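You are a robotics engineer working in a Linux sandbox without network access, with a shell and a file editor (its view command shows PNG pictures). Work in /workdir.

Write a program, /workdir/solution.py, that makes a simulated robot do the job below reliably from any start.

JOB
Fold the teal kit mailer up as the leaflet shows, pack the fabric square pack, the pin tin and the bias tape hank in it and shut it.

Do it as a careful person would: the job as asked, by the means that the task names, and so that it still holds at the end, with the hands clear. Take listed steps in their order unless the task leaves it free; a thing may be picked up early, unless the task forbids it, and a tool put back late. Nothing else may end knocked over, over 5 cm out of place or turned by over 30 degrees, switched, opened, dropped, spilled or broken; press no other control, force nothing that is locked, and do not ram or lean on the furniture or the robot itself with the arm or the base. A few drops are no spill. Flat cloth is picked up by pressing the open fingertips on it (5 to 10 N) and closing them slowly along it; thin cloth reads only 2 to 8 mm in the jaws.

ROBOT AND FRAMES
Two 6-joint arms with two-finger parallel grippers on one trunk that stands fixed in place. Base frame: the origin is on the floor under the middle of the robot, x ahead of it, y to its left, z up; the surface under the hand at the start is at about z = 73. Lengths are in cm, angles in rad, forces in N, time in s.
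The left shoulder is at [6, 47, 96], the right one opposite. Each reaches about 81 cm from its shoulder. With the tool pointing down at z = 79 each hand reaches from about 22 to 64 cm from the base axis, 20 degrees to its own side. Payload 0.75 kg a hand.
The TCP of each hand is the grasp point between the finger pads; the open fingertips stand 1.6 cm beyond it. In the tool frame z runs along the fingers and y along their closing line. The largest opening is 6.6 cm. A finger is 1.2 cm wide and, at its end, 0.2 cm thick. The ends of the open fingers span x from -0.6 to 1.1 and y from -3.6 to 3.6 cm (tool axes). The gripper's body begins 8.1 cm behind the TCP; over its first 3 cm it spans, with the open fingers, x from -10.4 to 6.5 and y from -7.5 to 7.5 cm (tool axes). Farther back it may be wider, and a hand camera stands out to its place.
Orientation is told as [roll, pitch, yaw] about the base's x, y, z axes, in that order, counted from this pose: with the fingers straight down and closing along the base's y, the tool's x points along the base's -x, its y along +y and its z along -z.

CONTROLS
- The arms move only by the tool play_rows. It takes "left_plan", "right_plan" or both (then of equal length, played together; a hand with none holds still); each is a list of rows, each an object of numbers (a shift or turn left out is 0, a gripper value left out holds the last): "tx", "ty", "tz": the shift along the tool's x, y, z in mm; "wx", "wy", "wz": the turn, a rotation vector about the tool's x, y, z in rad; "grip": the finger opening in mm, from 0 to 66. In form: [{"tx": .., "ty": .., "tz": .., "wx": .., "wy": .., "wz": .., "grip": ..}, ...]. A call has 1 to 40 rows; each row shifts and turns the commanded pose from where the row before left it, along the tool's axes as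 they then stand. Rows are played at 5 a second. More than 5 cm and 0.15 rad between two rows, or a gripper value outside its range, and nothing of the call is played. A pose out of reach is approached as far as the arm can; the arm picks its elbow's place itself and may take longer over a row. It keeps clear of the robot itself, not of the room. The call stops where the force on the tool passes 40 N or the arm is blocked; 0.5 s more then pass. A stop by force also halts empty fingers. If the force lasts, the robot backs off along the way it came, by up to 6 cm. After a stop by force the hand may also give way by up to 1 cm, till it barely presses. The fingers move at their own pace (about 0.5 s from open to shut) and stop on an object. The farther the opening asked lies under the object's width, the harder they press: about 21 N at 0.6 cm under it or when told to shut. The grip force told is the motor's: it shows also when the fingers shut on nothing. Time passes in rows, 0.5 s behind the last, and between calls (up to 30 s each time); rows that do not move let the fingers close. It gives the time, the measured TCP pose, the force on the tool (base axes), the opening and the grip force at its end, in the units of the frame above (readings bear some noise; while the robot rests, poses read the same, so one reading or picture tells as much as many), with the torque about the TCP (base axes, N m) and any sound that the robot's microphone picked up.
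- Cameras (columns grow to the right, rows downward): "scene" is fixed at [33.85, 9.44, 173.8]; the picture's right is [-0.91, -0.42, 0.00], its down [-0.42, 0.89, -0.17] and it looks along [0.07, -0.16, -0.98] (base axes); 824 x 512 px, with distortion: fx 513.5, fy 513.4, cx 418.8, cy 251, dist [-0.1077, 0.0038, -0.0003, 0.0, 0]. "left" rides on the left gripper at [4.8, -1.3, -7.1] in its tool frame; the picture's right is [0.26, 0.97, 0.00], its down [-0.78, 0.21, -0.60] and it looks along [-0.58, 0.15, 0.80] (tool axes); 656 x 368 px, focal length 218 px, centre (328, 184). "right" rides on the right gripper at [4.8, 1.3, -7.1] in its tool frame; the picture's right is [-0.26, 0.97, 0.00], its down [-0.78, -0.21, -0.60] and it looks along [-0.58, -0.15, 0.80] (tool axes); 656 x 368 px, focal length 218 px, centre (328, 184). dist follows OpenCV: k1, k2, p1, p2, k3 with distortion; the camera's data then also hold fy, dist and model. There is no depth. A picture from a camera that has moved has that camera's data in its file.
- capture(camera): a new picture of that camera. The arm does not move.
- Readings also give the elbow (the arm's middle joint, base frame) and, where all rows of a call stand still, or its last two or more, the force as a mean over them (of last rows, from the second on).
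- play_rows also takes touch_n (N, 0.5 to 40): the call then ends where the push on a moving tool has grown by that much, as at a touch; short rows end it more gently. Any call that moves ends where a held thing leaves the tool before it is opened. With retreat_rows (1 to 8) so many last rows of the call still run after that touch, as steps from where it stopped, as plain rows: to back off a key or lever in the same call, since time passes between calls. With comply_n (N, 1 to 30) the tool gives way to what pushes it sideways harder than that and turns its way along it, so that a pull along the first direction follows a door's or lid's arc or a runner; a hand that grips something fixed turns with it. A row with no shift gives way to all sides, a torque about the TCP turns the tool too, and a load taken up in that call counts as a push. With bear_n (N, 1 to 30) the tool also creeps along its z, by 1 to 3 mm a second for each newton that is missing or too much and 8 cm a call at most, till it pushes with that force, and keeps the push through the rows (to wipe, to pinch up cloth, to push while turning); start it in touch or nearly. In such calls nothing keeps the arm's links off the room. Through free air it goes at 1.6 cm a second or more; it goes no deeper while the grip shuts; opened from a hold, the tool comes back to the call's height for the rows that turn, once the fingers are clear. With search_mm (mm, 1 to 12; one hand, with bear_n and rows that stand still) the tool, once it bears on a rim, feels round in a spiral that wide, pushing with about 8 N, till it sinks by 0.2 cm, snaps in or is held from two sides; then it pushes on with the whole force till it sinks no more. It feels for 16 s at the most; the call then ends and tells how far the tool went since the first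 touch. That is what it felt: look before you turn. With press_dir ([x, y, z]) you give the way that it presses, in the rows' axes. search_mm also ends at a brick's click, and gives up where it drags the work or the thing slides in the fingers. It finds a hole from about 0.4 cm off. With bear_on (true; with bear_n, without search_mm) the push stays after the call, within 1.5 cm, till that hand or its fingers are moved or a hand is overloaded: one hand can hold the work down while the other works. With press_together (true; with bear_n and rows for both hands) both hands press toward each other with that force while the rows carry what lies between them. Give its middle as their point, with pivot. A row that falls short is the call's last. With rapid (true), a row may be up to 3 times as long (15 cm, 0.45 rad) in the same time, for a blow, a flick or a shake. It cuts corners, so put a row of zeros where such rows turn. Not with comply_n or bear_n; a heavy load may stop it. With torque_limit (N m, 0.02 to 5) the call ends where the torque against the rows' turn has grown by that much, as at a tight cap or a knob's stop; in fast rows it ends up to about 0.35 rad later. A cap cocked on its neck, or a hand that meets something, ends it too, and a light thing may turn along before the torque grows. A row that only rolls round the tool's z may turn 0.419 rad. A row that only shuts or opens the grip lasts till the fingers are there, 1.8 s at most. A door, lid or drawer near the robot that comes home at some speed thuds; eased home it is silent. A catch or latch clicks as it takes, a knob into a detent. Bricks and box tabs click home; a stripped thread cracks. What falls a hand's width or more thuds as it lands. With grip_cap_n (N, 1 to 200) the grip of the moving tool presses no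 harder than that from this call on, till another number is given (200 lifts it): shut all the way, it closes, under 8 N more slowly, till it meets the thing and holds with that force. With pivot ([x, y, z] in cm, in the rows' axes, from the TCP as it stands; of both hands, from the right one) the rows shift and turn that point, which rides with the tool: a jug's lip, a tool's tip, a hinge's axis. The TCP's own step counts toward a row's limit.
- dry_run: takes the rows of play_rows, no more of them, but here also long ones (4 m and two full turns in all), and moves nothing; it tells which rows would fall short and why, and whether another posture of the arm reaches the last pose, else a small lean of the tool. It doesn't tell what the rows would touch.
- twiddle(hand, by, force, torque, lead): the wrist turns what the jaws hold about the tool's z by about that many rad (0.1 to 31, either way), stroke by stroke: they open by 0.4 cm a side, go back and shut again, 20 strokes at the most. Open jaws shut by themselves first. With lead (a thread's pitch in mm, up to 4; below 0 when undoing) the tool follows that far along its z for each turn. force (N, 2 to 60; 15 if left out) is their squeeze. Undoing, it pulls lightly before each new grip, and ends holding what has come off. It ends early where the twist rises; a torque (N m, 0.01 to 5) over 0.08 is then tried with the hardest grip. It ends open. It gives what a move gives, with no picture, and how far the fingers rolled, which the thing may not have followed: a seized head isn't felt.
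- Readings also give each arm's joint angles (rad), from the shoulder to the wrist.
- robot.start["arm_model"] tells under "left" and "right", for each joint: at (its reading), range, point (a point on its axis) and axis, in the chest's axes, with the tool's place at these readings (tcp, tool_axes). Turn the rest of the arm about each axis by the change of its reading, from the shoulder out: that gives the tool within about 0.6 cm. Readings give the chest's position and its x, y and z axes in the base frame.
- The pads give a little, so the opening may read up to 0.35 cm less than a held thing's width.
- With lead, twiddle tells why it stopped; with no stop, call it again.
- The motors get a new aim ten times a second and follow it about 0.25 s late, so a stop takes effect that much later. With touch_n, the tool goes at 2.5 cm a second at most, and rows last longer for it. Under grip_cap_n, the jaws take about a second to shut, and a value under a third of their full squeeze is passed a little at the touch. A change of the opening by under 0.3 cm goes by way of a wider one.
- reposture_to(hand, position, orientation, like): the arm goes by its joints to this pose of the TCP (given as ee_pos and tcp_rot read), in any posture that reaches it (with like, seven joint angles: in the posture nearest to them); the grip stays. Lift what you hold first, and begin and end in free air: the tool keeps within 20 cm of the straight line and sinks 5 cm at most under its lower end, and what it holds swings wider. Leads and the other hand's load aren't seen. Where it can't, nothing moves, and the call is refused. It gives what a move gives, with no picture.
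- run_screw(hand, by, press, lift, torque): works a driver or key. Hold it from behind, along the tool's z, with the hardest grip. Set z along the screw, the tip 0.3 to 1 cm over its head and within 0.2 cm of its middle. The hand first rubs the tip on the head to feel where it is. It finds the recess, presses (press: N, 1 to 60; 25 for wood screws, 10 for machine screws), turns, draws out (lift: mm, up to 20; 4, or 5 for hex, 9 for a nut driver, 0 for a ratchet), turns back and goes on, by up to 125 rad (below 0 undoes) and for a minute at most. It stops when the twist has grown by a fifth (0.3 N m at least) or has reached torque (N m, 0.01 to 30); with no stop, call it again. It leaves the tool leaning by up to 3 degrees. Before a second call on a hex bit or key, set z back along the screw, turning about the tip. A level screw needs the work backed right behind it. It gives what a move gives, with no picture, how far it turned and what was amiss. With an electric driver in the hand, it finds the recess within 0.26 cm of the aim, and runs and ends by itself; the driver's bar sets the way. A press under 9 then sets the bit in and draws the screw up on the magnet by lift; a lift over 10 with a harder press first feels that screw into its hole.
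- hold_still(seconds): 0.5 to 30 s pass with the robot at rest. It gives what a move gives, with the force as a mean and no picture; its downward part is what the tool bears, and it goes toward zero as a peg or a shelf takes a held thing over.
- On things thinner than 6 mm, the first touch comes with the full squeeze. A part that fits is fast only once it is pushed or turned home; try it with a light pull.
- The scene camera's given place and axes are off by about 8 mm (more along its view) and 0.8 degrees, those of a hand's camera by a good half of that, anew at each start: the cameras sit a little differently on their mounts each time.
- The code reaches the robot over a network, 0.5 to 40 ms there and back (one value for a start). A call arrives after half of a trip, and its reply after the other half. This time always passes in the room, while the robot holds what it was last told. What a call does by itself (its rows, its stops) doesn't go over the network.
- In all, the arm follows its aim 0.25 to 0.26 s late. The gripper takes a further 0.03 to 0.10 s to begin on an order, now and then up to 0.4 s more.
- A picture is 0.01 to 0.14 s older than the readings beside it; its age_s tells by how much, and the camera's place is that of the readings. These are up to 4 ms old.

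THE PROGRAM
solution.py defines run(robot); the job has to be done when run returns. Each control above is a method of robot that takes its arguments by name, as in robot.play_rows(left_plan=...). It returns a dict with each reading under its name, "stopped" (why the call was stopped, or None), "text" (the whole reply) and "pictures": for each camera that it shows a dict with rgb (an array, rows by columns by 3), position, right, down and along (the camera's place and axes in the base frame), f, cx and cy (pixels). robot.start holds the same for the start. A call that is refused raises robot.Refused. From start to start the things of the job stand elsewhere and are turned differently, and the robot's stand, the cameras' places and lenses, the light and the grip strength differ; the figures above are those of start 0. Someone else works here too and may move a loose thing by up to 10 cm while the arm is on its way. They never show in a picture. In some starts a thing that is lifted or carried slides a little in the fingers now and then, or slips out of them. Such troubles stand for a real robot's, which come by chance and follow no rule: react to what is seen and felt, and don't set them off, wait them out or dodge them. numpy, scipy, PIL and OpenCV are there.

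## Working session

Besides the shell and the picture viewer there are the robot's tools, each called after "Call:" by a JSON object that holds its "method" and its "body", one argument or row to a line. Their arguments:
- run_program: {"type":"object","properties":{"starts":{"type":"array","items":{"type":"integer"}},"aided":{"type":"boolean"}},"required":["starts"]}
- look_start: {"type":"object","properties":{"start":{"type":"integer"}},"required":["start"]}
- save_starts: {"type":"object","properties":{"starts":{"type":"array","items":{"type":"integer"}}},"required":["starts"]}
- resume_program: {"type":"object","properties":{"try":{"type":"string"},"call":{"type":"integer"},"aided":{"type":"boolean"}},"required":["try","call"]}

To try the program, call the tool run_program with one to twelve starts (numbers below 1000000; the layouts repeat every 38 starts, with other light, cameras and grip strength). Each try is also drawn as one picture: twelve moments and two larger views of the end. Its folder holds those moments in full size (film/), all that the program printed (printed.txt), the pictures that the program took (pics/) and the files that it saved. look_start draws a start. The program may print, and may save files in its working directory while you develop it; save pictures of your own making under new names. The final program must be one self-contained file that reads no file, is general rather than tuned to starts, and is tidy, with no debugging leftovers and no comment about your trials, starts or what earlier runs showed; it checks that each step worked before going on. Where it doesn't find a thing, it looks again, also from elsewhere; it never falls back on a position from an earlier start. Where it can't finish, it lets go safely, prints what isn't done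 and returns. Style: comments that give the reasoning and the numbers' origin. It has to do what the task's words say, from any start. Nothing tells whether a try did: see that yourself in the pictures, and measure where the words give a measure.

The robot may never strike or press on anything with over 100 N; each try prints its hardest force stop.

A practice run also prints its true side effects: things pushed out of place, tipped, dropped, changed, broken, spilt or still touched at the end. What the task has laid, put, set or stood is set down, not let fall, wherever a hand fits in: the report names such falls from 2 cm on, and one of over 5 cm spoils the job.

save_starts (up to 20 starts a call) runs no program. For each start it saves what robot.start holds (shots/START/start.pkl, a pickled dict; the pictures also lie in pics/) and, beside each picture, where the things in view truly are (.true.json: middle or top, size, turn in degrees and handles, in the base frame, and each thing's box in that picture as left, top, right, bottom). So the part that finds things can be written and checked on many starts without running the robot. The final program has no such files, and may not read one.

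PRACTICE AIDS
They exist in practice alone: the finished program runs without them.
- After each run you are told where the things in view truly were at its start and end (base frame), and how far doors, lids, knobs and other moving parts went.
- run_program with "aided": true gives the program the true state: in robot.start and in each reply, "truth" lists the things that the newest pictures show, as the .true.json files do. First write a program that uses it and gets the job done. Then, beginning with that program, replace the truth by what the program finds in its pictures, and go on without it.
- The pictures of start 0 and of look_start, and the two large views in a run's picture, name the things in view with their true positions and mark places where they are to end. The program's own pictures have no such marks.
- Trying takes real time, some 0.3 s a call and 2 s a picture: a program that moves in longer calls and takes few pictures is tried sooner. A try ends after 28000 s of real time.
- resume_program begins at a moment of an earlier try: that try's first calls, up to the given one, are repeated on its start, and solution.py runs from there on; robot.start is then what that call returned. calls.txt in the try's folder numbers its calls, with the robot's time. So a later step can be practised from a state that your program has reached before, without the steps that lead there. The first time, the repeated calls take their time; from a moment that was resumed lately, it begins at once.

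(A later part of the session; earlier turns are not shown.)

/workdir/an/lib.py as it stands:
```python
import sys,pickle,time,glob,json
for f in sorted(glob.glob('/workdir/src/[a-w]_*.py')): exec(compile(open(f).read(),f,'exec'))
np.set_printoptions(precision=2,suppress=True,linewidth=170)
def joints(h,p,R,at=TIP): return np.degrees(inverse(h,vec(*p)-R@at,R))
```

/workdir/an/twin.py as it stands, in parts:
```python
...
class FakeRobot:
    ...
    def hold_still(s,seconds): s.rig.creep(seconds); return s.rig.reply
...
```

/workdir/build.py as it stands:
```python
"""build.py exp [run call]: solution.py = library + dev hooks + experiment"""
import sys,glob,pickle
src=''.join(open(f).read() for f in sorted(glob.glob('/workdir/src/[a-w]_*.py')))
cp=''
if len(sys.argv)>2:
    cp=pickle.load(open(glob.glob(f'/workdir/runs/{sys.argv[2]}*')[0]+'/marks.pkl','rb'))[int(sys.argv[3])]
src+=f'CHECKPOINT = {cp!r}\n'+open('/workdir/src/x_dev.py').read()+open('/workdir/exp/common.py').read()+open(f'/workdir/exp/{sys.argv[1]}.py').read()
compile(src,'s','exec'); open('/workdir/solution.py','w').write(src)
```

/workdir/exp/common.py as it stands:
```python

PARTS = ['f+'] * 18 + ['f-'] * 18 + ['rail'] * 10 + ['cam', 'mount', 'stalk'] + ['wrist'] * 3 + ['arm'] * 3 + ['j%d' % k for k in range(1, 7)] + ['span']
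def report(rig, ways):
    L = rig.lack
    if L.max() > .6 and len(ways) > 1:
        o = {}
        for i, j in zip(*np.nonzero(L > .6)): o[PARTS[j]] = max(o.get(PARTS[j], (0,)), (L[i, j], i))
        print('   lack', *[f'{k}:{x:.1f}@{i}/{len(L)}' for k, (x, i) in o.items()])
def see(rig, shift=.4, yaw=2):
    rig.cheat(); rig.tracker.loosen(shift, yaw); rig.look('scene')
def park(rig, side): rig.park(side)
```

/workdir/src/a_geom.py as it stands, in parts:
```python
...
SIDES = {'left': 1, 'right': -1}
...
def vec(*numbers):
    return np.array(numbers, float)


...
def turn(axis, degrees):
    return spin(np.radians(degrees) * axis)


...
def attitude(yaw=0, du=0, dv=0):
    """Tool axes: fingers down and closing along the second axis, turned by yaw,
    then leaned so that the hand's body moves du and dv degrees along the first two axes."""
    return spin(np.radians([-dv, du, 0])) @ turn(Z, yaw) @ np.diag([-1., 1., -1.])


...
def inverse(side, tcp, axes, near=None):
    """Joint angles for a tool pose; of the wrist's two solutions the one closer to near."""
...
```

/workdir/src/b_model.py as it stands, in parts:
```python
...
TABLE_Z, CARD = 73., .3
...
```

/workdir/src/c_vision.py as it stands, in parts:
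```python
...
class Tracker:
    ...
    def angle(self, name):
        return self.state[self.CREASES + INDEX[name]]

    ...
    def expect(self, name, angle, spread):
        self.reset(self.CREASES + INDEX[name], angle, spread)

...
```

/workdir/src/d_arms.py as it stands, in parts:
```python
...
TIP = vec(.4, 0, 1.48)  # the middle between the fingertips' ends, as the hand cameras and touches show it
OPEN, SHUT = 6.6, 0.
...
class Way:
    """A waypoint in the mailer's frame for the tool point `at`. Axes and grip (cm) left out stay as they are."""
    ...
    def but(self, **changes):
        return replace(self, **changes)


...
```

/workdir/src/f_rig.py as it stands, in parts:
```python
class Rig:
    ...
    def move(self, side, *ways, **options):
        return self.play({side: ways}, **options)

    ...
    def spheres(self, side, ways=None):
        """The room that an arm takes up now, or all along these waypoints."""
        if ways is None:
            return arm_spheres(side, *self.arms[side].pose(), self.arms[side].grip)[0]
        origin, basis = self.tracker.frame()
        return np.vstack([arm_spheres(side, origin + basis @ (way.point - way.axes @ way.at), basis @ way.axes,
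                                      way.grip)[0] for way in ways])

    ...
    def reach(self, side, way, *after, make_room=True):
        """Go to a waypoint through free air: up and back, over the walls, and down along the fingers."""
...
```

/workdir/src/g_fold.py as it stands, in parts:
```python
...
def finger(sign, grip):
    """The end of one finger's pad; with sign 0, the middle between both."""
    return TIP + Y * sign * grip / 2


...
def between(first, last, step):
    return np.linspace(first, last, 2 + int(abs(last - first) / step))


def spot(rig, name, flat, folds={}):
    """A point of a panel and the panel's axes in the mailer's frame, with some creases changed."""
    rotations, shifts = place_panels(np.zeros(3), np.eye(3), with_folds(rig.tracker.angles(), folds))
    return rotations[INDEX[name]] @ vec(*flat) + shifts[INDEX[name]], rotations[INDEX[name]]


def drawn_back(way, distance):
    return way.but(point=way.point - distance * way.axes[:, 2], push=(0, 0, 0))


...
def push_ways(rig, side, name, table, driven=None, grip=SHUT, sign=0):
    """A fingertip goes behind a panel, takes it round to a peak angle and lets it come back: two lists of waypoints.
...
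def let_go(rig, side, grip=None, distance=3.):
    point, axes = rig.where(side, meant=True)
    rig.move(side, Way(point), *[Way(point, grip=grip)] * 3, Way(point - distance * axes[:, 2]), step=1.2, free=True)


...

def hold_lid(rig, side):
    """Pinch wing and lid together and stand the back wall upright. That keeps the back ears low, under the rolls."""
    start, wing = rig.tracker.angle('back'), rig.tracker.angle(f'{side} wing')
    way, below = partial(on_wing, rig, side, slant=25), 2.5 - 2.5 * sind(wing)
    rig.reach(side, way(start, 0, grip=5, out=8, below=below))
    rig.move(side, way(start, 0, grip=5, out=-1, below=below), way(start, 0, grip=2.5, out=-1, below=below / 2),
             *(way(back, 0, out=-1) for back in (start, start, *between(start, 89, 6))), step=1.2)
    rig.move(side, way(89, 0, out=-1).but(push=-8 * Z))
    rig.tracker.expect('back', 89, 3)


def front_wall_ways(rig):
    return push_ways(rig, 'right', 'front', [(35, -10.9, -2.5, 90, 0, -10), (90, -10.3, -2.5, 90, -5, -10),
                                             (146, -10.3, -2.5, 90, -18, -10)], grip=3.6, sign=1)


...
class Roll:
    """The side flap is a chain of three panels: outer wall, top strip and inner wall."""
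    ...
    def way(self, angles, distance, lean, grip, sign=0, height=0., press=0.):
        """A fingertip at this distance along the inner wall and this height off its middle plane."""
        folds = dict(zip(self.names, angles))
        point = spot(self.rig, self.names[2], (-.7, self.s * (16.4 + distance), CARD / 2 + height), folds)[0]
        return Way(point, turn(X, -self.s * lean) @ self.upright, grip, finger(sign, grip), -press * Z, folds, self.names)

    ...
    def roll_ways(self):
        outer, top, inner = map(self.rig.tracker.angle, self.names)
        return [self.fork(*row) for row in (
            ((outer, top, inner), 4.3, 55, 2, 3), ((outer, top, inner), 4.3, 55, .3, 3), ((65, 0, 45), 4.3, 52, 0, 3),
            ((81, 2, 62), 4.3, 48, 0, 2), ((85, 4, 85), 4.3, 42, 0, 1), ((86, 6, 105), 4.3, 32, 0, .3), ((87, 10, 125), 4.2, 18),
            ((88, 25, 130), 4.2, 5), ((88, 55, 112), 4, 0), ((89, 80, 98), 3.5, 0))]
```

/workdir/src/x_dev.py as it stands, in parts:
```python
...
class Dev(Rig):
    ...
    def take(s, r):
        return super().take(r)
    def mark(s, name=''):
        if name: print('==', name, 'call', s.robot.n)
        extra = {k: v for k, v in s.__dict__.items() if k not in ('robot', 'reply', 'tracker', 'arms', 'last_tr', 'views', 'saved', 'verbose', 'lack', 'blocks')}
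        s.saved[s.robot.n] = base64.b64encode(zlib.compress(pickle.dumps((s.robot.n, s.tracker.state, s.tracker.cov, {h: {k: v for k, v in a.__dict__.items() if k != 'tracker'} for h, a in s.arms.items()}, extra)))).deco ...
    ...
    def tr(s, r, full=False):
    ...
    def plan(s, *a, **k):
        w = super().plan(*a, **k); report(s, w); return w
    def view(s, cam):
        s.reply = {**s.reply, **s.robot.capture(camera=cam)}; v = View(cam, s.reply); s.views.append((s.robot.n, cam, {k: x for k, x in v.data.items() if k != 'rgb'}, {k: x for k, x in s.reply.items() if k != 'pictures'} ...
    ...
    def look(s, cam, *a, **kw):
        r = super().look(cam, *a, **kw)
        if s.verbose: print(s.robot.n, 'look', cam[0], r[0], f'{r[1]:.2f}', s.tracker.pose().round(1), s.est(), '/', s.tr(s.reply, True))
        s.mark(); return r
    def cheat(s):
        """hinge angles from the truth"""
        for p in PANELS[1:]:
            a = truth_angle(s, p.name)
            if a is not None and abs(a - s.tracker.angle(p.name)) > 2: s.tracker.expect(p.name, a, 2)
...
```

View /workdir/runs/060_start12/pics/220_right.png

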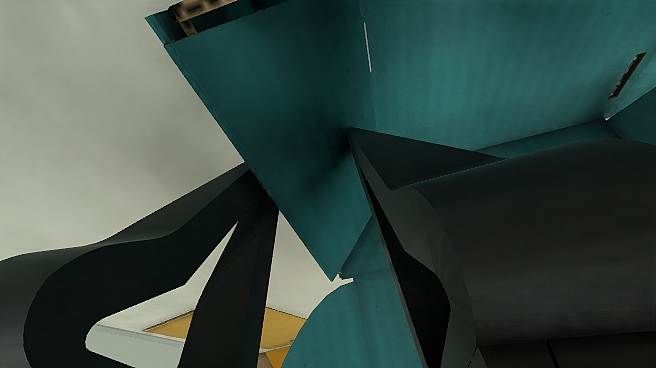

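View /workdir/runs/060_start12/film.png

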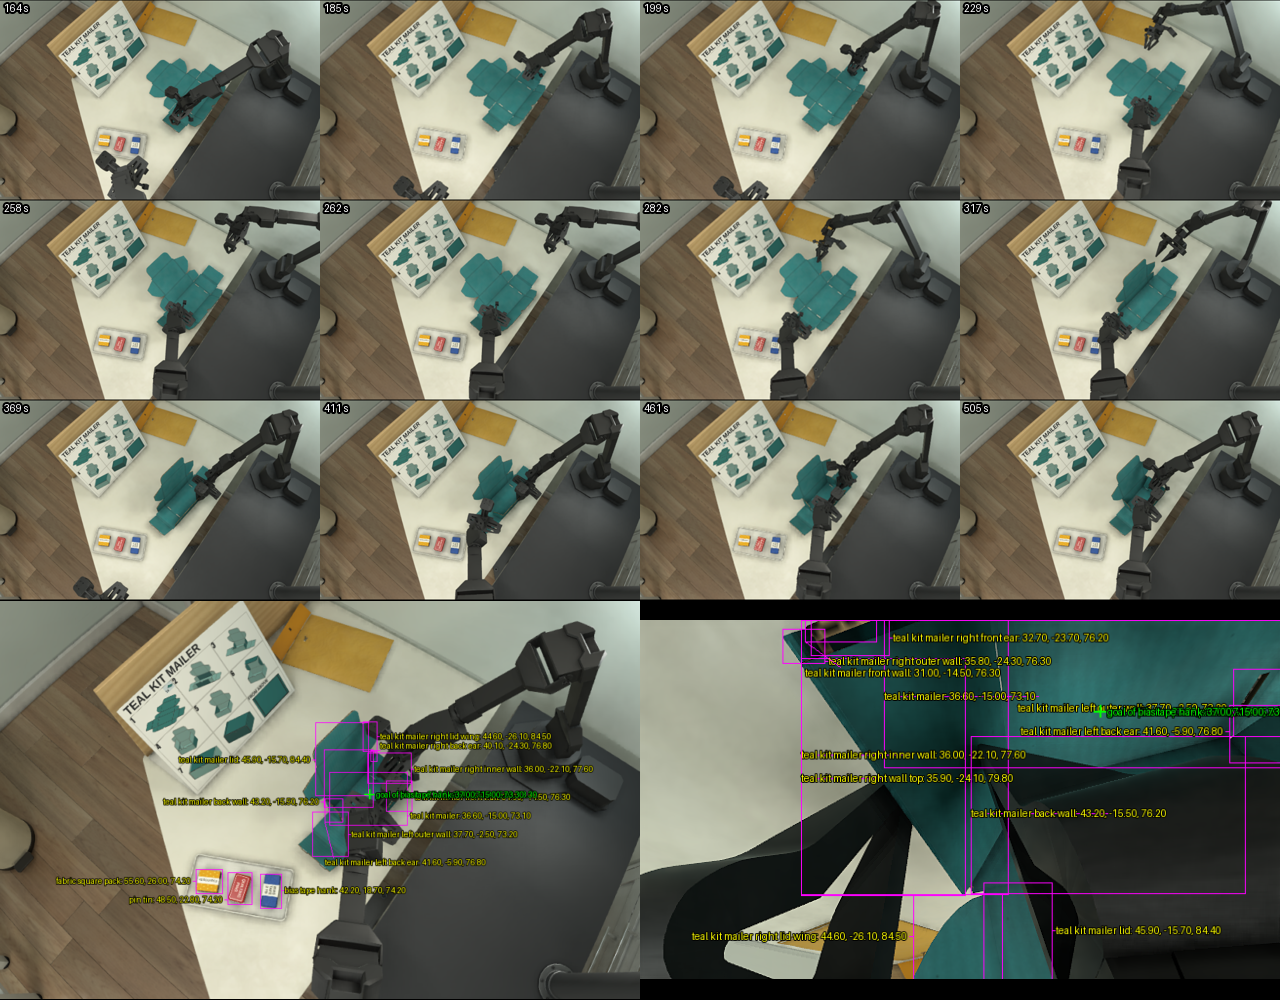

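```bash
cd /workdir; cat an/twin.py an/tw.py
```

```text
"""rough physics twin: floating compliant hands + creased card. Units: m inside, cm outside."""
from lib import *
import mujoco, itertools
from scipy.spatial import ConvexHull
def boxv(x,y,z): return np.array(list(itertools.product(x,y,z)),float)
def finger_hull(s): return np.array([(x,s*y,z) for z,xs,t in ((1.48,(-.1,.9),.18),(-5,(-2.4,3.),2.8),(-7.3,(-2.2,2.6),2.9)) for x in xs for y in (0,t)])
def hand_parts(s): return {'rail':boxv((-2.7,3.1),(-7.5,7.5),(-10.5,-7.3)),'cam':boxv((3,6.3),(-s*.2,-s*2.3),(-9.4,-7.1)),'mount':boxv((-11,-6),(-2.6,2.6),(-14,-9.6)),'stalk':boxv((-6,-2),(-1.7,1.7),(-13.7,-11)),'motor':boxv((-3,3),(-3,3),(-23,-10.5))}
def fmt(v): return ' '.join(f'{k:.5f}' for k in np.ravel(v))
PAR=dict(m=1.,k=13,mu_pad=.6,mu_table=.5,mu_card=.35,rho=.05)
def solid(p):
    c=p.corners.copy(); kids=[q for q in PANELS if q.parent==p.name]
    for i,v in enumerate(p.corners):
        if p.on_crease(v): c[i]+=p.outward*.05
        for q in kids:
            if abs((v-q.hinge)@q.outward)<.01: c[i]-=q.outward*.05
    return np.vstack([c+Z*.14,c-Z*.14])
def build(pose):
    A_=[];G={}
    def mesh(n,v,extra): A_.append(f'<mesh name="{n}" vertex="{fmt(v/100)}"/>'); G[n]=v; return f'<geom name="{n}" type="mesh" mesh="{n}" {extra}/>'
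    def body(p,org):
        n=p.name; o=p.hinge if p.parent else vec(0,0,0); area=ConvexHull(p.corners[:,:2]).volume
        s=f'<body name="{n}" pos="{fmt((o-org)/100)}">' if p.parent else f'<body name="{n}" pos="{fmt(vec(pose[0],pose[1],73)/100)}" euler="0 0 {pose[2]}"><freejoint/>'
        if p.parent:
            on=[c@p.axis for c in p.corners if p.on_crease(c)]; k=PAR['k']/100
            s+=f'<joint name="{n}" axis="{fmt(p.axis)}" range="-30 185" stiffness="{k}" damping="{k*.01}" armature="{2e-5}" solreflimit=".004 1" solimplimit=".99 .999 .001"/>'
        s+=mesh(n,solid(p)-o,f'mass="{area*PAR["rho"]/1000+.001}" friction="{PAR["mu_card"]}"')
        return s+''.join(body(q,o) for q in PANELS if q.parent==n)+'</body>'
    W=body(PANELS[0],vec(0,0,0))
    for h,s in SIDES.items():
        W+=f'<body name="{h}" pos="0 {s} 2" gravcomp="1"><freejoint name="{h}"/><inertial pos="0 0 0" mass="1" diaginertia=".01 .01 .01"/>'
        for n,v in hand_parts(s).items(): W+=mesh(h+':'+n,v,'friction=".5" priority="2"')
        for f in (1,-1): W+=f'<body gravcomp="1"><inertial pos="0 0 0" mass=".1" diaginertia="1e-4 1e-4 1e-4"/><joint name="{h}{f}" type="slide" axis="0 {f} 0" range="0 .034" damping="100"/>'+mesh(f'{h}:finger{f}',finger_hull(f),f'friction="{PAR["mu_pad"]}" priority="2"')+'</body>'
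        W+='</body>'
    ex=''.join(f'<exclude body1="{h} outer" body2="{h} inner"/>' for h in SIDES)
    xml=f'''<mujoco><option timestep=".001" cone="elliptic" impratio="10" integrator="implicitfast" noslip_iterations="2"/><default><geom solref=".003 1" solimp=".98 .999 .0005"/></default><asset>{''.join(A_)}</asset><worldbody>
    <geom name="table" type="plane" size="2 2 .1" pos="0 0 .7301" friction="{PAR['mu_table']}" priority="1"/>{mesh('plate',boxv((0,18),(-60,60),(79,83)),'').replace('type="mesh" mesh="plate"','type="box" size=".09 .6 .02" pos=".09 0 .81"')}{W}</worldbody><contact>{ex}</contact>
    <equality>{''.join(f'<joint joint1="{h}1" joint2="{h}-1" solref=".003 1" solimp=".99 .999 .001"/>' for h in SIDES)}</equality></mujoco>'''
    return mujoco.MjModel.from_xml_string(xml),G
def abbr(n): return ''.join(w[0] for w in n.split()).upper()
class FakeRobot:
    def __init__(s,rig): s.rig=rig
    def hold_still(s,seconds): s.rig.creep(seconds); return s.rig.reply
class Twin(Rig):
    verbose=True
    def __init__(s,pose,angles={}):
        s.m,s.G=build(pose); s.d=mujoco.MjData(s.m); s.tracker=Tracker(); s.blocks=[PLATE]; s.robot=FakeRobot(s); s.shots=[]; s.n=0; s.last={}; s.worst={}; s.latched=set(); s.cap=dict(left=21,right=21)
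        s.J=[s.m.joint(p.name).qposadr[0] for p in PANELS[1:]]; s.reply={'text':'','stopped':None}
        for h,k in SIDES.items():
            q=inverse(h,vec(30,35*k,96),attitude()); s.reply[h+'_joint angles']=np.insert(q*([-1,1,1,-1,1,-1] if k>0 else 1),2,0)
        s.arms={h:Arm(h,s.reply,s.tracker) for h in SIDES}; s.tgt={h:(*a.pose(),OPEN,np.zeros(3)) for h,a in s.arms.items()}
        for h,a in s.arms.items():
            p,R=a.pose(); s.d.joint(h).qpos[:]=[*p/100,*Rotation.from_matrix(R).as_quat(scalar_first=True)]
            for f in (1,-1): s.d.joint(f'{h}{f}').qpos[0]=.033
        for n,a in angles.items(): s.m.qpos_spring[s.J[INDEX[n]-1]]=s.d.qpos[s.J[INDEX[n]-1]]=np.radians(a)
        s.peak=np.array([angles.get(p.name,0)/.6+16.5 for p in PANELS[1:]]); s.JI=[s.m.joint(p.name).id for p in PANELS[1:]]; s.M=PAR['m']/100*np.array([np.ptp([c@p.axis for c in p.corners if p.on_crease(c)]) for p in PANELS[1:]])
        s.M=s.M*[PAR.get('ear',1) if 'ear' in p.name else 1 for p in PANELS[1:]]; s.touch=set(); s.step(s.tgt,.3); s.look('scene')
    def creep(s,sec):
        s.step(s.tgt,.5); q=s.d.qpos[s.J]; el=q-s.m.qpos_spring[s.J]; s.m.qpos_spring[s.J]+=np.where(el>.3,el*.16*(1-np.exp(-sec/6)),0)
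    def latch(s,side):
        s.latched.add(side)
        for n in ('outer','top','inner'):
            j=s.m.joint(f'{side} {n}'); j.range[:]=np.radians([89.5,90.5])
    def step(s,new,T):
        n=int(T/.002); old=s.tgt; m,d=s.m,s.d; tw={h:rotvec_of(old[h][1].T@new[h][1]) for h in SIDES}
        for i in range(1,n+1):
            a=i/n
            for h in SIDES:
                b=d.body(h); R=b.xmat.reshape(3,3); j=d.joint(h); p=old[h][0]+a*(new[h][0]-old[h][0]); Rt=old[h][1]@spin(a*tw[h]); E=Rt@R.T
                push=old[h][3]+a*(new[h][3]-old[h][3]); F=1000*(p/100-j.qpos[:3])-70*j.qvel[:3]+push
                b.xfrc_applied[:]=[*F,*(20*vec(E[2,1]-E[1,2],E[0,2]-E[2,0],E[1,0]-E[0,1])-1.2*R@j.qvel[3:]+np.cross(R@TIP/100,push))]
                for f in (1,-1): k=d.joint(f'{h}{f}'); k.qfrc_applied[0]=np.clip(7000*(new[h][2]/200-k.qpos[0]-.003*(new[h][2]<.01)),-s.cap[h],21)*(.35 if abs(k.qvel[0])>.07 else 1)
            mujoco.mj_step(m,d,2)
            if i%5==0:
                s.peak=np.maximum(s.peak,np.degrees(d.qpos[s.J])); rest=.6*(s.peak-16.5); m.qpos_spring[s.J]=np.radians(rest); m.jnt_stiffness[s.JI]=s.M*np.interp(s.peak,(16.5,40),(1,.85))/np.radians(s.peak-rest)
        for c in d.contact:
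            n1,n2=sorted((m.geom(c.geom1).name,m.geom(c.geom2).name),key=lambda x:':' not in x)
            if ':' in n1 and not(n1[:5]==n2[:5] and ':' in n2): s.touch.add(f"{n1[0]}.{n1.split(':')[1].replace('finger','f').rstrip('-1')}>{abbr(n2) if n2 in INDEX else n2}")
            elif 'plate' in (n1,n2): s.touch.add('CARD>plate')
        s.tgt=new
    def play(s,paths,step=3.,free=False,frame=None,**o):
        frame=frame or s.tracker.frame(); st={h:s.arms[h].expand(w,frame,step) for h,w in paths.items()}; s.touch=set(); W={}; s.cap.update({h:min(21,o['grip_cap_n']) for h in paths} if 'grip_cap_n' in o else {})
        for k in range(max(map(len,st.values()))):
            new=dict(s.tgt)
            for h,t in st.items():
                new[h]=t[min(k,len(t)-1)]; a=s.arms[h]; a.row(*new[h]); q=a.goal; p,R=new[h][:2]
                pts=np.vstack([*hand_parts(SIDES[h]).values(),[TIP]])@R.T+p; pl=np.hypot(np.maximum(pts[:,0]-18,0),np.maximum(pts[:,2]-83,0)).min()
                w=W.setdefault(h,[9,99,99]); mg=np.minimum(q-JOINT_LOW,JOINT_HIGH-q)
                if mg.min()<w[0]: w[0]=mg.min(); s.worst[h]=mg.argmin()
                w[1]=min(w[1],np.degrees(q[4])); w[2]=min(w[2],pl)
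            s.step(new,.15)
        s.step(s.tgt,.15); s.n+=1; note=''
        for h,a in s.arms.items():
            b=s.d.body(h); a.read=inverse(h,b.xpos*100,b.xmat.reshape(3,3),a.goal); s.reply[h+'_grip_width']=s.d.joint(h+'1').qpos[0]*200; s.reply[h+'_ft_force']=-b.xfrc_applied[:3]
        for h,w in W.items():
            if w[0]<.03: note+=f' {h[0]}:LIMIT j{s.worst[h]} {np.degrees(w[0]):.0f}'
            if w[1]<12: note+=f' {h[0]}:PITCH {w[1]:.0f}'
            if w[2]<2.5: note+=f' {h[0]}:PLATE {w[2]:.1f}'
        if s.verbose or note:
            f=lambda v,n=1:','.join(f'{k:.{n}f}' for k in v)
            print(s.n,*[f"{h[0]} {f(s.where(h,w[-1].at)[0])} F {f(s.tracker.frame()[1].T@s.reply[h+'_ft_force'],0)}" for h,w in paths.items()],s.tr(),*sorted(s.touch),note)
        return True
    def plan(s,*a,**k):
        w=super().plan(*a,**k); report(s,w); return w
    def truth(s):
        b=s.d.body('base'); return np.r_[b.xpos*100,Rotation.from_matrix(b.xmat.reshape(3,3)).as_euler('xyz',degrees=True)],np.degrees(s.d.qpos[s.J])
    def tr(s):
        b,a=s.truth(); o=''
        for p,x in zip(PANELS[1:],a):
            if abs(x-s.last.get(p.name,0))>2.5: o+=f'{abbr(p.name)}={x:.0f} '; s.last[p.name]=x
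        if np.abs((b-s.last.get(0,0))*[1,1,1,.15,.15,.15]).max()>.2: o+=f'|{b[0]:.1f} {b[1]:.1f} {b[2]-73:.1f} y{b[5]:.0f} t{np.hypot(b[3],b[4]):.0f}| '; s.last[0]=b
        return o
    def look(s,cam=None,*a,**k):
        b,a=s.truth(); b[2:5]=73,0,0; s.tracker.state[Tracker.POSE]=b; s.tracker.state[Tracker.CREASES+1:]=a; return 100,1.
    def mark(s,name=''):
        if name: print('==',name)
    def cheat(s): s.look()
    def snap(s,views=((-35,25),(-100,15)),sc=9):
        ims=[]; c=s.truth()[0][:3]+vec(0,0,7)
        for az,el in views:
            e=vec(cosd(az)*cosd(el),sind(az)*cosd(el),sind(el)); r=unit(np.cross(Z,e)); up=np.cross(e,r); H,Wd=300,400; im=np.full((H,Wd,3),235,np.uint8); zb=np.full((H,Wd),-1e9); yy,xx=np.indices((H,Wd))
            for n,v in s.G.items():
                if n=='plate': continue
                b=s.d.body(s.m.geom(n).bodyid[0]); P=v@b.xmat.reshape(3,3).T+b.xpos*100-c; Q=np.stack([Wd/2+P@r*sc,H/2-P@up*sc,P@e*sc],1); hull=ConvexHull(Q)
                col=vec(170,170,40) if n in INDEX else vec(90,90,200) if n[0]=='r' else vec(200,120,90)
                for t,eq in zip(hull.simplices,hull.equations):
                    if eq[2]<.01: continue
                    mk=np.zeros((H,Wd),np.uint8); cv2.fillConvexPoly(mk,Q[t,:2].round().astype(np.int32),1); i=np.nonzero(mk); z=np.clip(-(eq[0]*xx[i]+eq[1]*yy[i]+eq[3])/eq[2],Q[t,2].min(),Q[t,2].max()); ok=z>zb[i]; i=(i[0][ok],i[1][ok]); zb[i]=z[ok]; im[i]=col*(.6+.4*(eq[:3]@vec(.45,-.7,.55)))
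            cv2.putText(im,str(s.n),(3,14),0,.5,(0,0,0)); ims.append(im)
        s.shots+=ims
    def save(s,cols=4):
        L=s.shots+[s.shots[0]*0]*(-len(s.shots)%cols); cv2.imwrite('/workdir/tmp/a.png',np.vstack([np.hstack(L[i:i+cols]) for i in range(0,len(L),cols)]))
CHECKPOINT=True
def truth_angle(rig,name): return rig.truth()[1][INDEX[name]-1]
import sys
exec(open('twin.py').read())
exec(open('../exp/common.py').read()); exec(open(f'../exp/{sys.argv[1]}.py').read())
if len(sys.argv)>4: PAR.update(eval(sys.argv[4]))
t0=time.time(); rig=Twin(eval(sys.argv[2]) if len(sys.argv)>2 else (33,-14,0),eval(sys.argv[3]) if len(sys.argv)>3 else {})
try: experiment(rig)
finally: rig.snap(); rig.save(); print('%.0f s'%(time.time()-t0))
```

```bash
cd /workdir; python - <<'E'
import re
s=open('src/g_fold.py').read()
a=s.index('def hold_lid'); b=s.index('def front_wall_ways')
s=s[:a]+'''def ear_grip(rig, side, back, ear=90, grip=SHUT, out=0.):
    s = SIDES[side]
    point, axes = spot(rig, f'{side} back ear', (9.3, s * 10.4, CARD / 2), {'back': back, f'{side} back ear': ear})
    upright = spot(rig, f'{side} back ear', (0, 0, 0), {'back': 90, f'{side} back ear': 90})[1]
    way = Way(point, axes @ upright.T @ attitude(0, -38, 0), grip, touching=(f'{side} back ear',), folds={'back': back})
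    return drawn_back(way, out)


def hold_ear(rig, side, back=85):
    """Pinch a back ear and stand the back wall up by it. That keeps the other ear low, under its roll."""
    start, ear = rig.tracker.angle('back'), rig.tracker.angle(f'{side} back ear')
    rig.reach(side, ear_grip(rig, side, start, ear, 3, 6), ear_grip(rig, side, start, ear, 3, 3.5))
    rig.look(side)
    rig.move(side, *(ear_grip(rig, side, start, ear, grip) for grip in (3, 1.5, SHUT, SHUT, SHUT)), step=1.2)
    rig.move(side, *(ear_grip(rig, side, angle) for angle in between(start, back, 4)),
             ear_grip(rig, side, back).but(push=-6 * Z), step=1.2)
    rig.tracker.expect('back', back, 3)


'''+s[b:]
s=s.replace('''        return Way(point, turn(X, -self.s * lean) @ self.upright, grip, finger(sign, grip), -press * Z, folds, self.names)''',
'''        slant = np.interp(lean, (5, 50), (-18, 0))  # near upright, the hand's mount must keep in front of the lid
        return Way(point, turn(X, -self.s * lean) @ turn(Y, slant) @ self.upright, grip, finger(sign, grip), -press * Z, folds, self.names)''')
open('src/g_fold.py','w').write(s)
E
cat > exp/e27.py <<'E'
def steps(rig, side, ways, n):
    for k in range(0, len(ways), n): rig.move(side, *ways[k:k + n], step=1.2)
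def experiment(rig):
    R, L = 'right', 'left'; rig.cheat()
    if rig.arms[L].push.any(): let_go(rig, L, 4, 6)
    see(rig); hold_ear(rig, L); see(rig); rig.chunk = 4
    roll = Roll(rig, R)
    ways = roll.roll_ways(); rig.plan(R, ways, rig.spheres(L)); rig.reach(R, drawn_back(ways[0], 3)); steps(rig, R, ways, 1)
    w = ways[-1].but(grip=SHUT)
    rig.move(R, *[w] * 4, grip_cap_n=10); rig.move(R, w.but(point=w.point - .6 * Z)); rig.move(R, w.but(point=w.point - 1.2 * Z))
E
cd an; python tw.py e27 "(36.5,-15,-6)" "{'front':84,'back':74,'left back ear':80,'right back ear':78,'left front ear':75,'right front ear':78,'right outer':47,'right inner':23,'left inner':31,'right wing':10}" "dict(mu_table=.27,mu_pad=.7,m=.7,ear=1.5)"
```

```text
1 r -3.9,-25.5,23.0 F 0,-0,-0 F=84 B=68 LFE=75 LBE=80 LI=30 RFE=79 RBE=78 RO=44 RI=23 RW=10 |36.5 -15.0 -0.0 y-6 t0|  
   lack j2:1.5@18/19 j3:4.2@18/19 span:1.9@18/19
2 l 5.1,10.2,7.4 F 0,-0,-0   l:LIMIT j2 -20
3 l 5.4,10.2,4.0 F 0,0,-0 B=61  l.f>LBE l.mount>T  l:LIMIT j2 -20
4 l 4.6,9.0,3.9 F 0,0,6 B=84 L=-3 LBE=90  l.f>LBE l.mount>T  l:LIMIT j2 -20
   lack f-:0.6@9/10
5 r -1.1,-20.8,9.8 F 0,0,-0  l.f>LBE l.mount>T 
6 r -0.7,-18.3,8.0 F 0,0,-0 RBE=80  l.f>LBE l.mount>T 
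7 r -0.7,-16.8,8.7 F 0,0,0  l.f>LBE l.mount>T 
8 r -0.7,-11.1,10.7 F 0,-0,0 RFE=85 RBE=86 RO=70 RT=3 RI=30  l.f>LBE l.mount>T r.f>RI 
9 r -0.7,-7.1,9.9 F -0,-0,1 RFE=89 RBE=89 RO=86 RT=9 RI=42  l.f>LBE l.mount>T r.f>RI 
10 r -0.7,-5.6,8.1 F -0,0,2 RO=89 RT=15 RI=66  l.f>LBE l.mount>T r.f>RI 
11 r -0.7,-5.5,6.4 F -0,-0,2 RI=91  l.f>LBE l.mount>T r.f>RI 
12 r -0.7,-6.3,4.8 F 0,-0,2 RI=119  l.f>LBE l.mount>T r.f>RI r.f>RO  r:LIMIT j4 -15 r:PITCH -3
13 r -0.7,-7.0,3.8 F -0,1,2 RI=138  l.f>LBE l.mount>T r.f>RI r.f>RO  r:LIMIT j4 -32 r:PITCH -20
14 r -0.7,-7.5,3.4 F -0,2,2 RT=20 RI=141  l.f>LBE l.mount>T r.f>RI  r:LIMIT j4 -37 r:PITCH -26
15 r -0.7,-8.1,3.3 F -0,1,1 RT=34 RI=137  l.f>LBE l.mount>T r.f>RI r.f>RO  r:LIMIT j4 -37 r:PITCH -25
16 r -0.7,-8.3,3.3 F -0,-0,1 RT=48 RI=132  l.f>LBE l.mount>T r.f>RI r.f>RO  r:LIMIT j4 -37 r:PITCH -25
17 r -0.7,-8.3,3.3 F -1,-0,7  l.f>LBE l.mount>T r.f>RI r.f>RO  r:LIMIT j4 -36 r:PITCH -25
18 r -0.7,-8.3,3.2 F -0,-0,12  l.f>LBE l.mount>T r.f>RI r.f>RO  r:LIMIT j4 -36 r:PITCH -24
16 s
```

```bash
cd /workdir; grep -c hold_still runs/*/calls.txt | grep -v ':0' | tr '\n' ' '; grep -h hold_still runs/04*/calls.txt runs/05*/calls.txt | cut -c1-90 | awk '{$1="";$2=""; print}' | sort | uniq -c | sort -rn | head; grep -l "hold_still" exp/*.py; sed -n 100,135p runs/060_start12/calls.txt | cut -c1-100; grep -n "==" runs/060_start12/printed.txt
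```

```text
runs/004_start0/calls.txt:1 runs/006_start0/calls.txt:1 runs/007_start16/calls.txt:1 runs/008_start16/calls.txt:1 runs/009_start16/calls.txt:1 runs/010_start16/calls.txt:1 runs/011_start16/calls.txt:1 runs/012_start16/calls.txt:3 runs/013_start16/calls.txt:2 runs/014_start16/calls.txt:2 runs/015_start16/calls.txt:2 runs/017_start16/calls.txt:2 runs/018_start16/calls.txt:5 runs/019_start16/calls.txt:3 runs/027_start15/calls.txt:5 runs/037_start12/calls.txt:3 runs/039_start12/calls.txt:5 runs/040_start12/calls.txt:5 runs/041_start12/calls.txt:5 runs/053_start12/calls.txt:6 runs/056_start12/calls.txt:1 runs/058_start12/calls.txt:3 runs/059_start12/calls.txt:7 runs/060_start12/calls.txt:8      27   s hold_still
exp/e11.py
exp/e21.py
exp/e7.py
exp/e9.py
100 233.0 s play_rows
101 234.2 s play_rows
102 239.4 s play_rows
103 244.9 s hold_still
104 247.3 s play_rows
105 249.8 s play_rows
106 256.5 s play_rows
107 258.2 s play_rows
108 258.2 s capture
109 260.3 s play_rows
110 260.3 s capture
111 262.4 s play_rows
112 262.4 s capture
113 264.5 s play_rows
114 264.5 s capture
115 267.4 s play_rows
116 267.4 s capture
117 270.2 s play_rows
118 272.1 s play_rows
119 279.9 s play_rows
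120 282.3 s play_rows
121 283.4 s play_rows
122 290.8 s play_rows
123 311.3 s hold_still
124 314.9 s play_rows
125 317.4 s play_rows
126 317.4 s capture
127 325.4 s play_rows
128 329.4 s play_rows
129 349.9 s hold_still
130 353.2 s play_rows
131 356.0 s play_rows
132 363.3 s play_rows
133 363.3 s capture
134 365.5 s play_rows
135 369.1 s play_rows
2:== dragged call 116
4:== back call 126
6:== front call 133
8:== held call 136
10:== back call 141
12:== front call 146
14:== ears call 159
22:== raised call 167
```

```bash
cd /workdir; cat > exp/e28.py <<'E'
def say(rig, name):
    see(rig); rig.cheat(); rig.mark(name)
def experiment(rig):
    R, L = 'right', 'left'
    rig.view('scene'); print('peak', rig.tr(rig.reply, True))
    for k in range(4):
        rig.take(rig.robot.hold_still(seconds=30))
    rig.view('scene'); print('peak', rig.tr(rig.reply, True))
    way = partial(on_wing, rig, 'right', slant=30)
    rig.move(R, *[way(b, np.interp(b, (0, 70, 135), (35, 15, -5))) for b in between(146, 92, 10)], step=2)
    rig.tracker.expect('back', 90, 6); let_go(rig, R, 4, 5); say(rig, 'back')
    for k in range(2):
        rig.take(rig.robot.hold_still(seconds=30)); rig.view('scene'); print('rest', rig.tr(rig.reply, True))
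E
python build.py e28 060_start12 122
```

```text
(no output)
```

Call:
{"method": "resume_program", "body": {
  "try": "060_start12",
  "call": 122,
  "aided": true
}}

```text
start 12: the program ran to its end; ended at 480 s after 13 calls; force stops 0; side effects: kit box left roll is still touched; picture: runs/061_start12/film.png
truly, at the start (base frame, cm): teal kit mailer middle [38.2, -12.3, 73.1], turned -102.0 degrees; fabric square pack middle [55.6, 26.0, 74.2], turned 121.0 degrees; teal kit mailer inside top [38.6, -12.4, 73.3], turned -102.0 degrees; pin tin middle [48.5, 22.8, 74.2], turned 112.0 degrees; bias tape hank middle [42.2, 18.7, 74.2], turned 120.0 degrees; teal kit mailer front wall middle [29.6, -10.5, 73.1], turned to 0.0 degrees (shut 90.0, open 0.0); notions tray middle [49.0, 22.6, 73.6], turned 117.0 degrees; teal kit mailer left front ear middle [32.1, 0.7, 73.1], turned to -0.0 degrees (shut 90.0, open 0.0); teal kit mailer left outer wall middle [40.8, -0.1, 73.1], turned to -0.0 degrees (shut 90.0, open 0.0); teal kit mailer right front ear middle [27.3, -21.7, 73.1], turned to -0.0 degrees (shut 90.0, open 0.0); teal kit mailer left inner wall middle [42.3, 6.6, 73.1], turned to 0.0 degrees (shut 90.0, open 0.0); teal kit mailer back wall middle [46.8, -14.2, 73.1], turned to -0.0 degrees (shut 90.0, open 0.0); teal kit mailer right outer wall middle [35.5, -24.6, 73.1], turned to -0.0 degrees (shut 90.0, open 0.0); teal kit mailer left wall top middle [41.6, 3.3, 73.1], turned to 0.0 degrees (shut 90.0, open 0.0); teal kit mailer left back ear middle [49.1, -2.9, 73.1], turned to 0.0 degrees (shut 90.0, open 0.0); teal kit mailer right wall top middle [34.8, -28.0, 73.1], turned to 0.0 degrees (shut 90.0, open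 0.0)
truly, at the end (base frame, cm): teal kit mailer middle [36.0, -14.6, 73.2], turned -95.0 degrees; fabric square pack middle [55.6, 26.0, 74.2], turned 121.0 degrees; teal kit mailer inside top [36.4, -14.7, 73.3], turned -95.0 degrees; pin tin middle [48.5, 22.8, 74.2], turned 112.0 degrees; bias tape hank middle [42.2, 18.7, 74.2], turned 120.0 degrees; teal kit mailer left wall top middle [37.4, 1.3, 73.1], turned to -0.1 degrees (shut 90.0, open 0.0); teal kit mailer left inner wall middle [37.7, 4.3, 74.7], turned to 30.4 degrees (shut 90.0, open 0.0); teal kit mailer left outer wall middle [37.1, -2.2, 73.1], turned to -0.1 degrees (shut 90.0, open 0.0); teal kit mailer left back ear middle [43.1, -3.7, 76.1], turned to -1.0 degrees (shut 90.0, open 0.0); teal kit mailer right lid wing middle [42.0, -25.7, 84.9], turned to 10.8 degrees (shut 90.0, open 0.0); teal kit mailer left front ear middle [28.9, -2.5, 74.8], turned to -0.0 degrees (shut 90.0, open 0.0); teal kit mailer left lid wing middle [44.2, -4.8, 84.9], turned to 0.1 degrees (shut 90.0, open 0.0); teal kit mailer right back ear middle [41.1, -26.6, 76.1], turned to -1.0 degrees (shut 90.0, open 0.0); teal kit mailer right inner wall middle [34.4, -33.5, 74.8], turned to 31.5 degrees (shut 90.0, open 0.0); teal kit mailer right wall top middle [34.6, -30.5, 73.2], turned to -0.2 degrees (shut 90.0, open 0.0); teal kit mailer right outer wall middle [34.9, -27.1, 73.2], turned to 0.0 degrees (shut 90.0, open 0.0)
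truly, parts that move: teal kit mailer front wall turns from 90 (shut) to 0 (open) degrees: 0 at the start, 0 to 34.6 on the way, 34 at the end; teal kit mailer left front ear turns from 90 (shut) to 0 (open) degrees: -0 at the start, -0 to -0 on the way, -0 at the end; teal kit mailer left outer wall turns from 90 (shut) to 0 (open) degrees: -0 at the start, -0.2 to 1 on the way, -0.1 at the end; teal kit mailer right front ear turns from 90 (shut) to 0 (open) degrees: -0 at the start, -0 to 0.1 on the way, 0 at the end; teal kit mailer left inner wall turns from 90 (shut) to 0 (open) degrees: 0 at the start, 0 to 31.5 on the way, 30.4 at the end; teal kit mailer back wall turns from 90 (shut) to 0 (open) degrees: -0 at the start, -0 to 81.4 on the way, 81.4 at the end; teal kit mailer right outer wall turns from 90 (shut) to 0 (open) degrees: -0 at the start, -1.3 to 0.1 on the way, 0 at the end; teal kit mailer left wall top turns from 90 (shut) to 0 (open) degrees: 0 at the start, -0.4 to 0 on the way, -0.1 at the end
peak |36.3 -14.7 0.2 y-4 t1| LI=30 LBE=-4 RI=32 RBE=-3 
peak |36.0 -14.6 0.1 y-5 t0| LI=30 RW=-2 LBE=-7 RI=32 RBE=-7 
129 r 5.0,-11.8,12.8 e 0.2,-0.3,-0.2 F -9,-3,4 g0.19 H -1,4,26 RW=9 LBE=-1 RBE=-1 L=4 
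130 r 4.1,-15.6,15.3 e 0.1,0.1,-0.1 F 8,2,-6 g4.00 H 1,3,27 RW=11 B=81 
131 look s 278 0.97 [ 35.8 -14.3  -4.7] F=33 B=83 LI=32 RI=32 RW=9 / |36.0 -14.6 0.1 y-5 t0| LI=30 RW=11 RI=32 
== back call 131
rest |36.0 -14.6 0.1 y-5 t0| LI=30 RW=11 RI=32 
rest |36.0 -14.6 0.1 y-5 t0| LI=30 RW=11 RI=32
```

```bash
cd /workdir; cat > exp/e28.py <<'E'
def say(rig, name):
    see(rig); rig.cheat(); rig.mark(name)
def experiment(rig):
    R, L = 'right', 'left'; rig.chunk = 2
    out, back = push_ways(rig, 'right', 'front', [(35, -10.9, -2.5, 90, 0, -10), (90, -10.3, -2.5, 90, -5, -10),
                                             (146, -10.3, -2.5, 90, -18, -10), (175, -10.3, -2.5, 90, -18, -10)], grip=3.6, sign=1)
    rig.reach(R, out[0]); rig.move(R, *out[1:-6], step=1.2)
    for w in out[-6:]: print(w.folds); rig.move(R, w, step=1.2)
    rig.take(rig.robot.hold_still(seconds=15)); rig.move(R, *back, step=1.2, free=True); say(rig, 'front')
E
python build.py e28 061_start12 131
```

```text
(no output)
```

Call:
{"method": "resume_program", "body": {
  "try": "061_start12",
  "call": 131,
  "aided": true
}}

```text
start 12: the program ran to its end; ended at 434 s after 7 calls; force stops 1, the hardest at 40 N; side effects: kit box front is still touched; kit box left roll is still touched; picture: runs/062_start12/film.png
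truly, at the start (base frame, cm): teal kit mailer middle [38.2, -12.3, 73.1], turned -102.0 degrees; fabric square pack middle [55.6, 26.0, 74.2], turned 121.0 degrees; teal kit mailer inside top [38.6, -12.4, 73.3], turned -102.0 degrees; pin tin middle [48.5, 22.8, 74.2], turned 112.0 degrees; bias tape hank middle [42.2, 18.7, 74.2], turned 120.0 degrees; teal kit mailer front wall middle [29.6, -10.5, 73.1], turned to 0.0 degrees (shut 90.0, open 0.0); notions tray middle [49.0, 22.6, 73.6], turned 117.0 degrees; teal kit mailer left front ear middle [32.1, 0.7, 73.1], turned to -0.0 degrees (shut 90.0, open 0.0); teal kit mailer left outer wall middle [40.8, -0.1, 73.1], turned to -0.0 degrees (shut 90.0, open 0.0); teal kit mailer right front ear middle [27.3, -21.7, 73.1], turned to -0.0 degrees (shut 90.0, open 0.0); teal kit mailer left inner wall middle [42.3, 6.6, 73.1], turned to 0.0 degrees (shut 90.0, open 0.0); teal kit mailer back wall middle [46.8, -14.2, 73.1], turned to -0.0 degrees (shut 90.0, open 0.0); teal kit mailer right outer wall middle [35.5, -24.6, 73.1], turned to -0.0 degrees (shut 90.0, open 0.0); teal kit mailer left wall top middle [41.6, 3.3, 73.1], turned to 0.0 degrees (shut 90.0, open 0.0); teal kit mailer left back ear middle [49.1, -2.9, 73.1], turned to 0.0 degrees (shut 90.0, open 0.0); teal kit mailer right wall top middle [34.8, -28.0, 73.1], turned to 0.0 degrees (shut 90.0, open 0.0)
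truly, at the end (base frame, cm): teal kit mailer middle [36.9, -14.6, 73.1], turned -93.0 degrees; fabric square pack middle [55.6, 26.0, 74.2], turned 121.0 degrees; teal kit mailer inside top [37.3, -14.6, 73.3], turned -93.0 degrees; pin tin middle [48.5, 22.8, 74.2], turned 112.0 degrees; bias tape hank middle [42.2, 18.7, 74.2], turned 120.0 degrees; teal kit mailer left wall top middle [37.6, 1.4, 73.1], turned to -0.0 degrees (shut 90.0, open 0.0); teal kit mailer left inner wall middle [37.8, 4.4, 74.7], turned to 30.4 degrees (shut 90.0, open 0.0); teal kit mailer front wall middle [33.7, -14.4, 75.1], turned to 141.8 degrees (shut 90.0, open 0.0); teal kit mailer left outer wall middle [37.5, -2.1, 73.1], turned to -0.0 degrees (shut 90.0, open 0.0); teal kit mailer left front ear middle [33.8, -3.0, 75.4], turned to -11.6 degrees (shut 90.0, open 0.0); teal kit mailer left back ear middle [43.6, -3.4, 76.1], turned to -1.0 degrees (shut 90.0, open 0.0); teal kit mailer back wall middle [43.0, -14.9, 76.3], turned to 80.3 degrees (shut 90.0, open 0.0); teal kit mailer lid middle [44.4, -14.9, 84.8], turned to 1.2 degrees (shut 90.0, open 0.0); teal kit mailer right outer wall middle [36.3, -27.1, 73.2], turned to 0.3 degrees (shut 90.0, open 0.0); teal kit mailer right back ear middle [42.5, -26.4, 76.1], turned to -1.0 degrees (shut 90.0, open 0.0); teal kit mailer left lid wing middle [44.9, -4.4, 84.8], turned to 0.1 degrees (shut 90.0, open 0.0)
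truly, parts that move: teal kit mailer front wall turns from 90 (shut) to 0 (open) degrees: 0 at the start, 0 to 141.8 on the way, 141.8 at the end; teal kit mailer left front ear turns from 90 (shut) to 0 (open) degrees: -0 at the start, -11.6 to -0 on the way, -11.6 at the end; teal kit mailer left outer wall turns from 90 (shut) to 0 (open) degrees: -0 at the start, -0.2 to 1 on the way, -0 at the end; teal kit mailer right front ear turns from 90 (shut) to 0 (open) degrees: -0 at the start, -11.6 to -0 on the way, -11.6 at the end; teal kit mailer left inner wall turns from 90 (shut) to 0 (open) degrees: 0 at the start, 0 to 30.5 on the way, 30.4 at the end; teal kit mailer back wall turns from 90 (shut) to 0 (open) degrees: -0 at the start, -0 to 81.4 on the way, 80.3 at the end; teal kit mailer right outer wall turns from 90 (shut) to 0 (open) degrees: -0 at the start, -1.3 to 0.3 on the way, 0.3 at the end; teal kit mailer left wall top turns from 90 (shut) to 0 (open) degrees: 0 at the start, -0.4 to 0 on the way, -0 at the end
132 r -11.9,-3.0,5.6 e 0.0,-0.2,0.0 F 1,2,4 g3.61 H -1,3,26 |36.0 -14.6 0.1 y-5 t0| LI=30 F=34 B=81 
133 r -5.5,-2.4,4.7 e -0.8,0.1,-0.0 F -2,2,6 g3.69 H -1,3,25 |36.2 -14.7 0.1 y-4 t0| F=88 
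{'front': np.float64(115.97862091866907)}
134 r -4.5,-2.4,4.4 e -0.7,0.1,0.0 F -2,1,7 g3.64 H -1,4,25 F=102 
{'front': np.float64(127.78289673493525)}
135 r -3.5,-2.3,4.0 e -0.5,0.2,0.1 F -1,1,6 g3.65 H -1,3,26 F=118 
{'front': np.float64(139.58717255120143)}
136 r -2.7,-2.3,3.5 e -0.4,0.2,0.1 F -1,1,6 g3.62 H -2,3,25 F=132 
{'front': np.float64(151.3914483674676)}
137 r -2.3,-2.3,3.1 e -0.6,0.2,0.5 F -7,-3,19 g3.68 H -1,3,25 F=139 LFE=-3 RFE=-3 
{'front': np.float64(163.19572418373383)}
138 r -1.5,-2.3,3.0 e 0.0,-0.0,-0.0 F -2,-2,5 g3.57 H -1,3,3 stopped in row 1 (right hand): the force on the tool passed its limit at 40 N (the readings are from after the stop); the commanded pose is now the me |36.9 -14.6 0.0 y-3 t0| F=142 LFE=-12 RFE=-12 
UNFINISHED short
```

```bash
cd /workdir/an; cat lib.py | head -20; cat > q.py <<'E'
from lib import *
np.set_printoptions(precision=1,suppress=True,linewidth=200)
path=[(55,-16.5,8.8),(52,-11,10.6),(48,-7.1,9.9),(42,-5.6,8.1),(32,-5.5,6.3),(18,-6.3,4.7),(5,-7.1,3.7),(0,-8.3,3.3)]
for side,box in (('right',(36.5,-15,0)),('right',(33,-20,0)),('left',(36.5,-12,0)),('left',(30,-14,0)),('left',(30,-14,20))):
  s=SIDES[side]; B=turn(Z,box[2])
  for slant in (-7,8):
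    print(side,box,'slant',slant)
    Q=[]
    for lean,v,z in path:
        R=B@turn(X,-s*lean)@turn(Y,slant)@attitude(); p=vec(*box[:2],73)+B@vec(-.7,-s*v,z)-R@TIP
        Q.append([*np.degrees(inverse(side,p,R))[[2,3,4,5]]])
    Q=np.array(Q).round().astype(int)
    print('  j3',Q[:,0],'j4',Q[:,1],'j5',Q[:,2],'j6',Q[:,3])
E
python q.py
```

```text
import sys,pickle,time,glob,json
for f in sorted(glob.glob('/workdir/src/[a-w]_*.py')): exec(compile(open(f).read(),f,'exec'))
np.set_printoptions(precision=2,suppress=True,linewidth=170)
def joints(h,p,R,at=TIP): return np.degrees(inverse(h,vec(*p)-R@at,R))
right (36.5, -15, 0) slant -7
  j3 [137 136 134 132 129 124 118 117] j4 [79 84 87 85 69 28 -1 -8] j5 [57 49 42 34 26 23 30 34] j6 [-68 -59 -54 -49 -31  11  41  47]
right (36.5, -15, 0) slant 8
  j3 [125 124 122 120 117 113 107 107] j4 [61 65 66 62 50 29 12  6] j5 [66 61 55 49 44 43 48 51] j6 [-53 -44 -38 -31 -16   7  26  31]
right (33, -20, 0) slant -7
  j3 [142 144 144 142 140 136 132 131] j4 [71 78 85 86 76 38 -1 -9] j5 [60 53 45 37 27 19 24 27] j6 [-73 -65 -62 -58 -45  -4  38  46]
right (33, -20, 0) slant 8
  j3 [131 133 132 131 129 125 121 120] j4 [55 61 64 62 52 32 13  6] j5 [68 63 57 50 43 39 42 44] j6 [-59 -51 -45 -39 -26  -1  21  28]
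left (36.5, -12, 0) slant -7
  j3 [115 104  94  87  79  66  50  46] j4 [-112  -98  -78  -52  -23   -4    4    7] j5 [34 26 21 21 28 45 65 71] j6 [ 55  35  13 -13 -41 -58 -63 -63]
left (36.5, -12, 0) slant 8
  j3 [104  94  83  75  66  52  26  12] j4 [-84 -75 -65 -52 -36 -19  -9  -7] j5 [47 43 42 42 48 63 85 95] j6 [ 33  17   2 -12 -29 -45 -55 -57]
left (30, -14, 0) slant -7
  j3 [122 110  99  92  83  71  55  52] j4 [-129 -115  -89  -51  -17   -1    5    7] j5 [31 20 15 14 24 43 63 69] j6 [ 66  47  19 -20 -53 -67 -70 -71]
left (30, -14, 0) slant 8
  j3 [113 102  91  83  74  60  41  37] j4 [-96 -84 -71 -56 -36 -19 -10  -7] j5 [42 37 35 35 41 57 76 82] j6 [ 40  21   4 -12 -33 -51 -60 -62]
left (30, -14, 20) slant -7
  j3 [128 114 102  93  84  70  53  49] j4 [162 146 104  46  19  11   8   7] j5 [29 15  9 11 24 45 66 73] j6 [ 105  122  164 -137 -109  -99  -94  -93]
left (30, -14, 20) slant 8
  j3 [127 113 101  93  83  70  52  48] j4 [-150 -132  -96  -54  -25  -13   -9   -8] j5 [30 18 12 14 26 46 67 73] j6 [ 68  47  10 -33 -63 -76 -82 -83]
```

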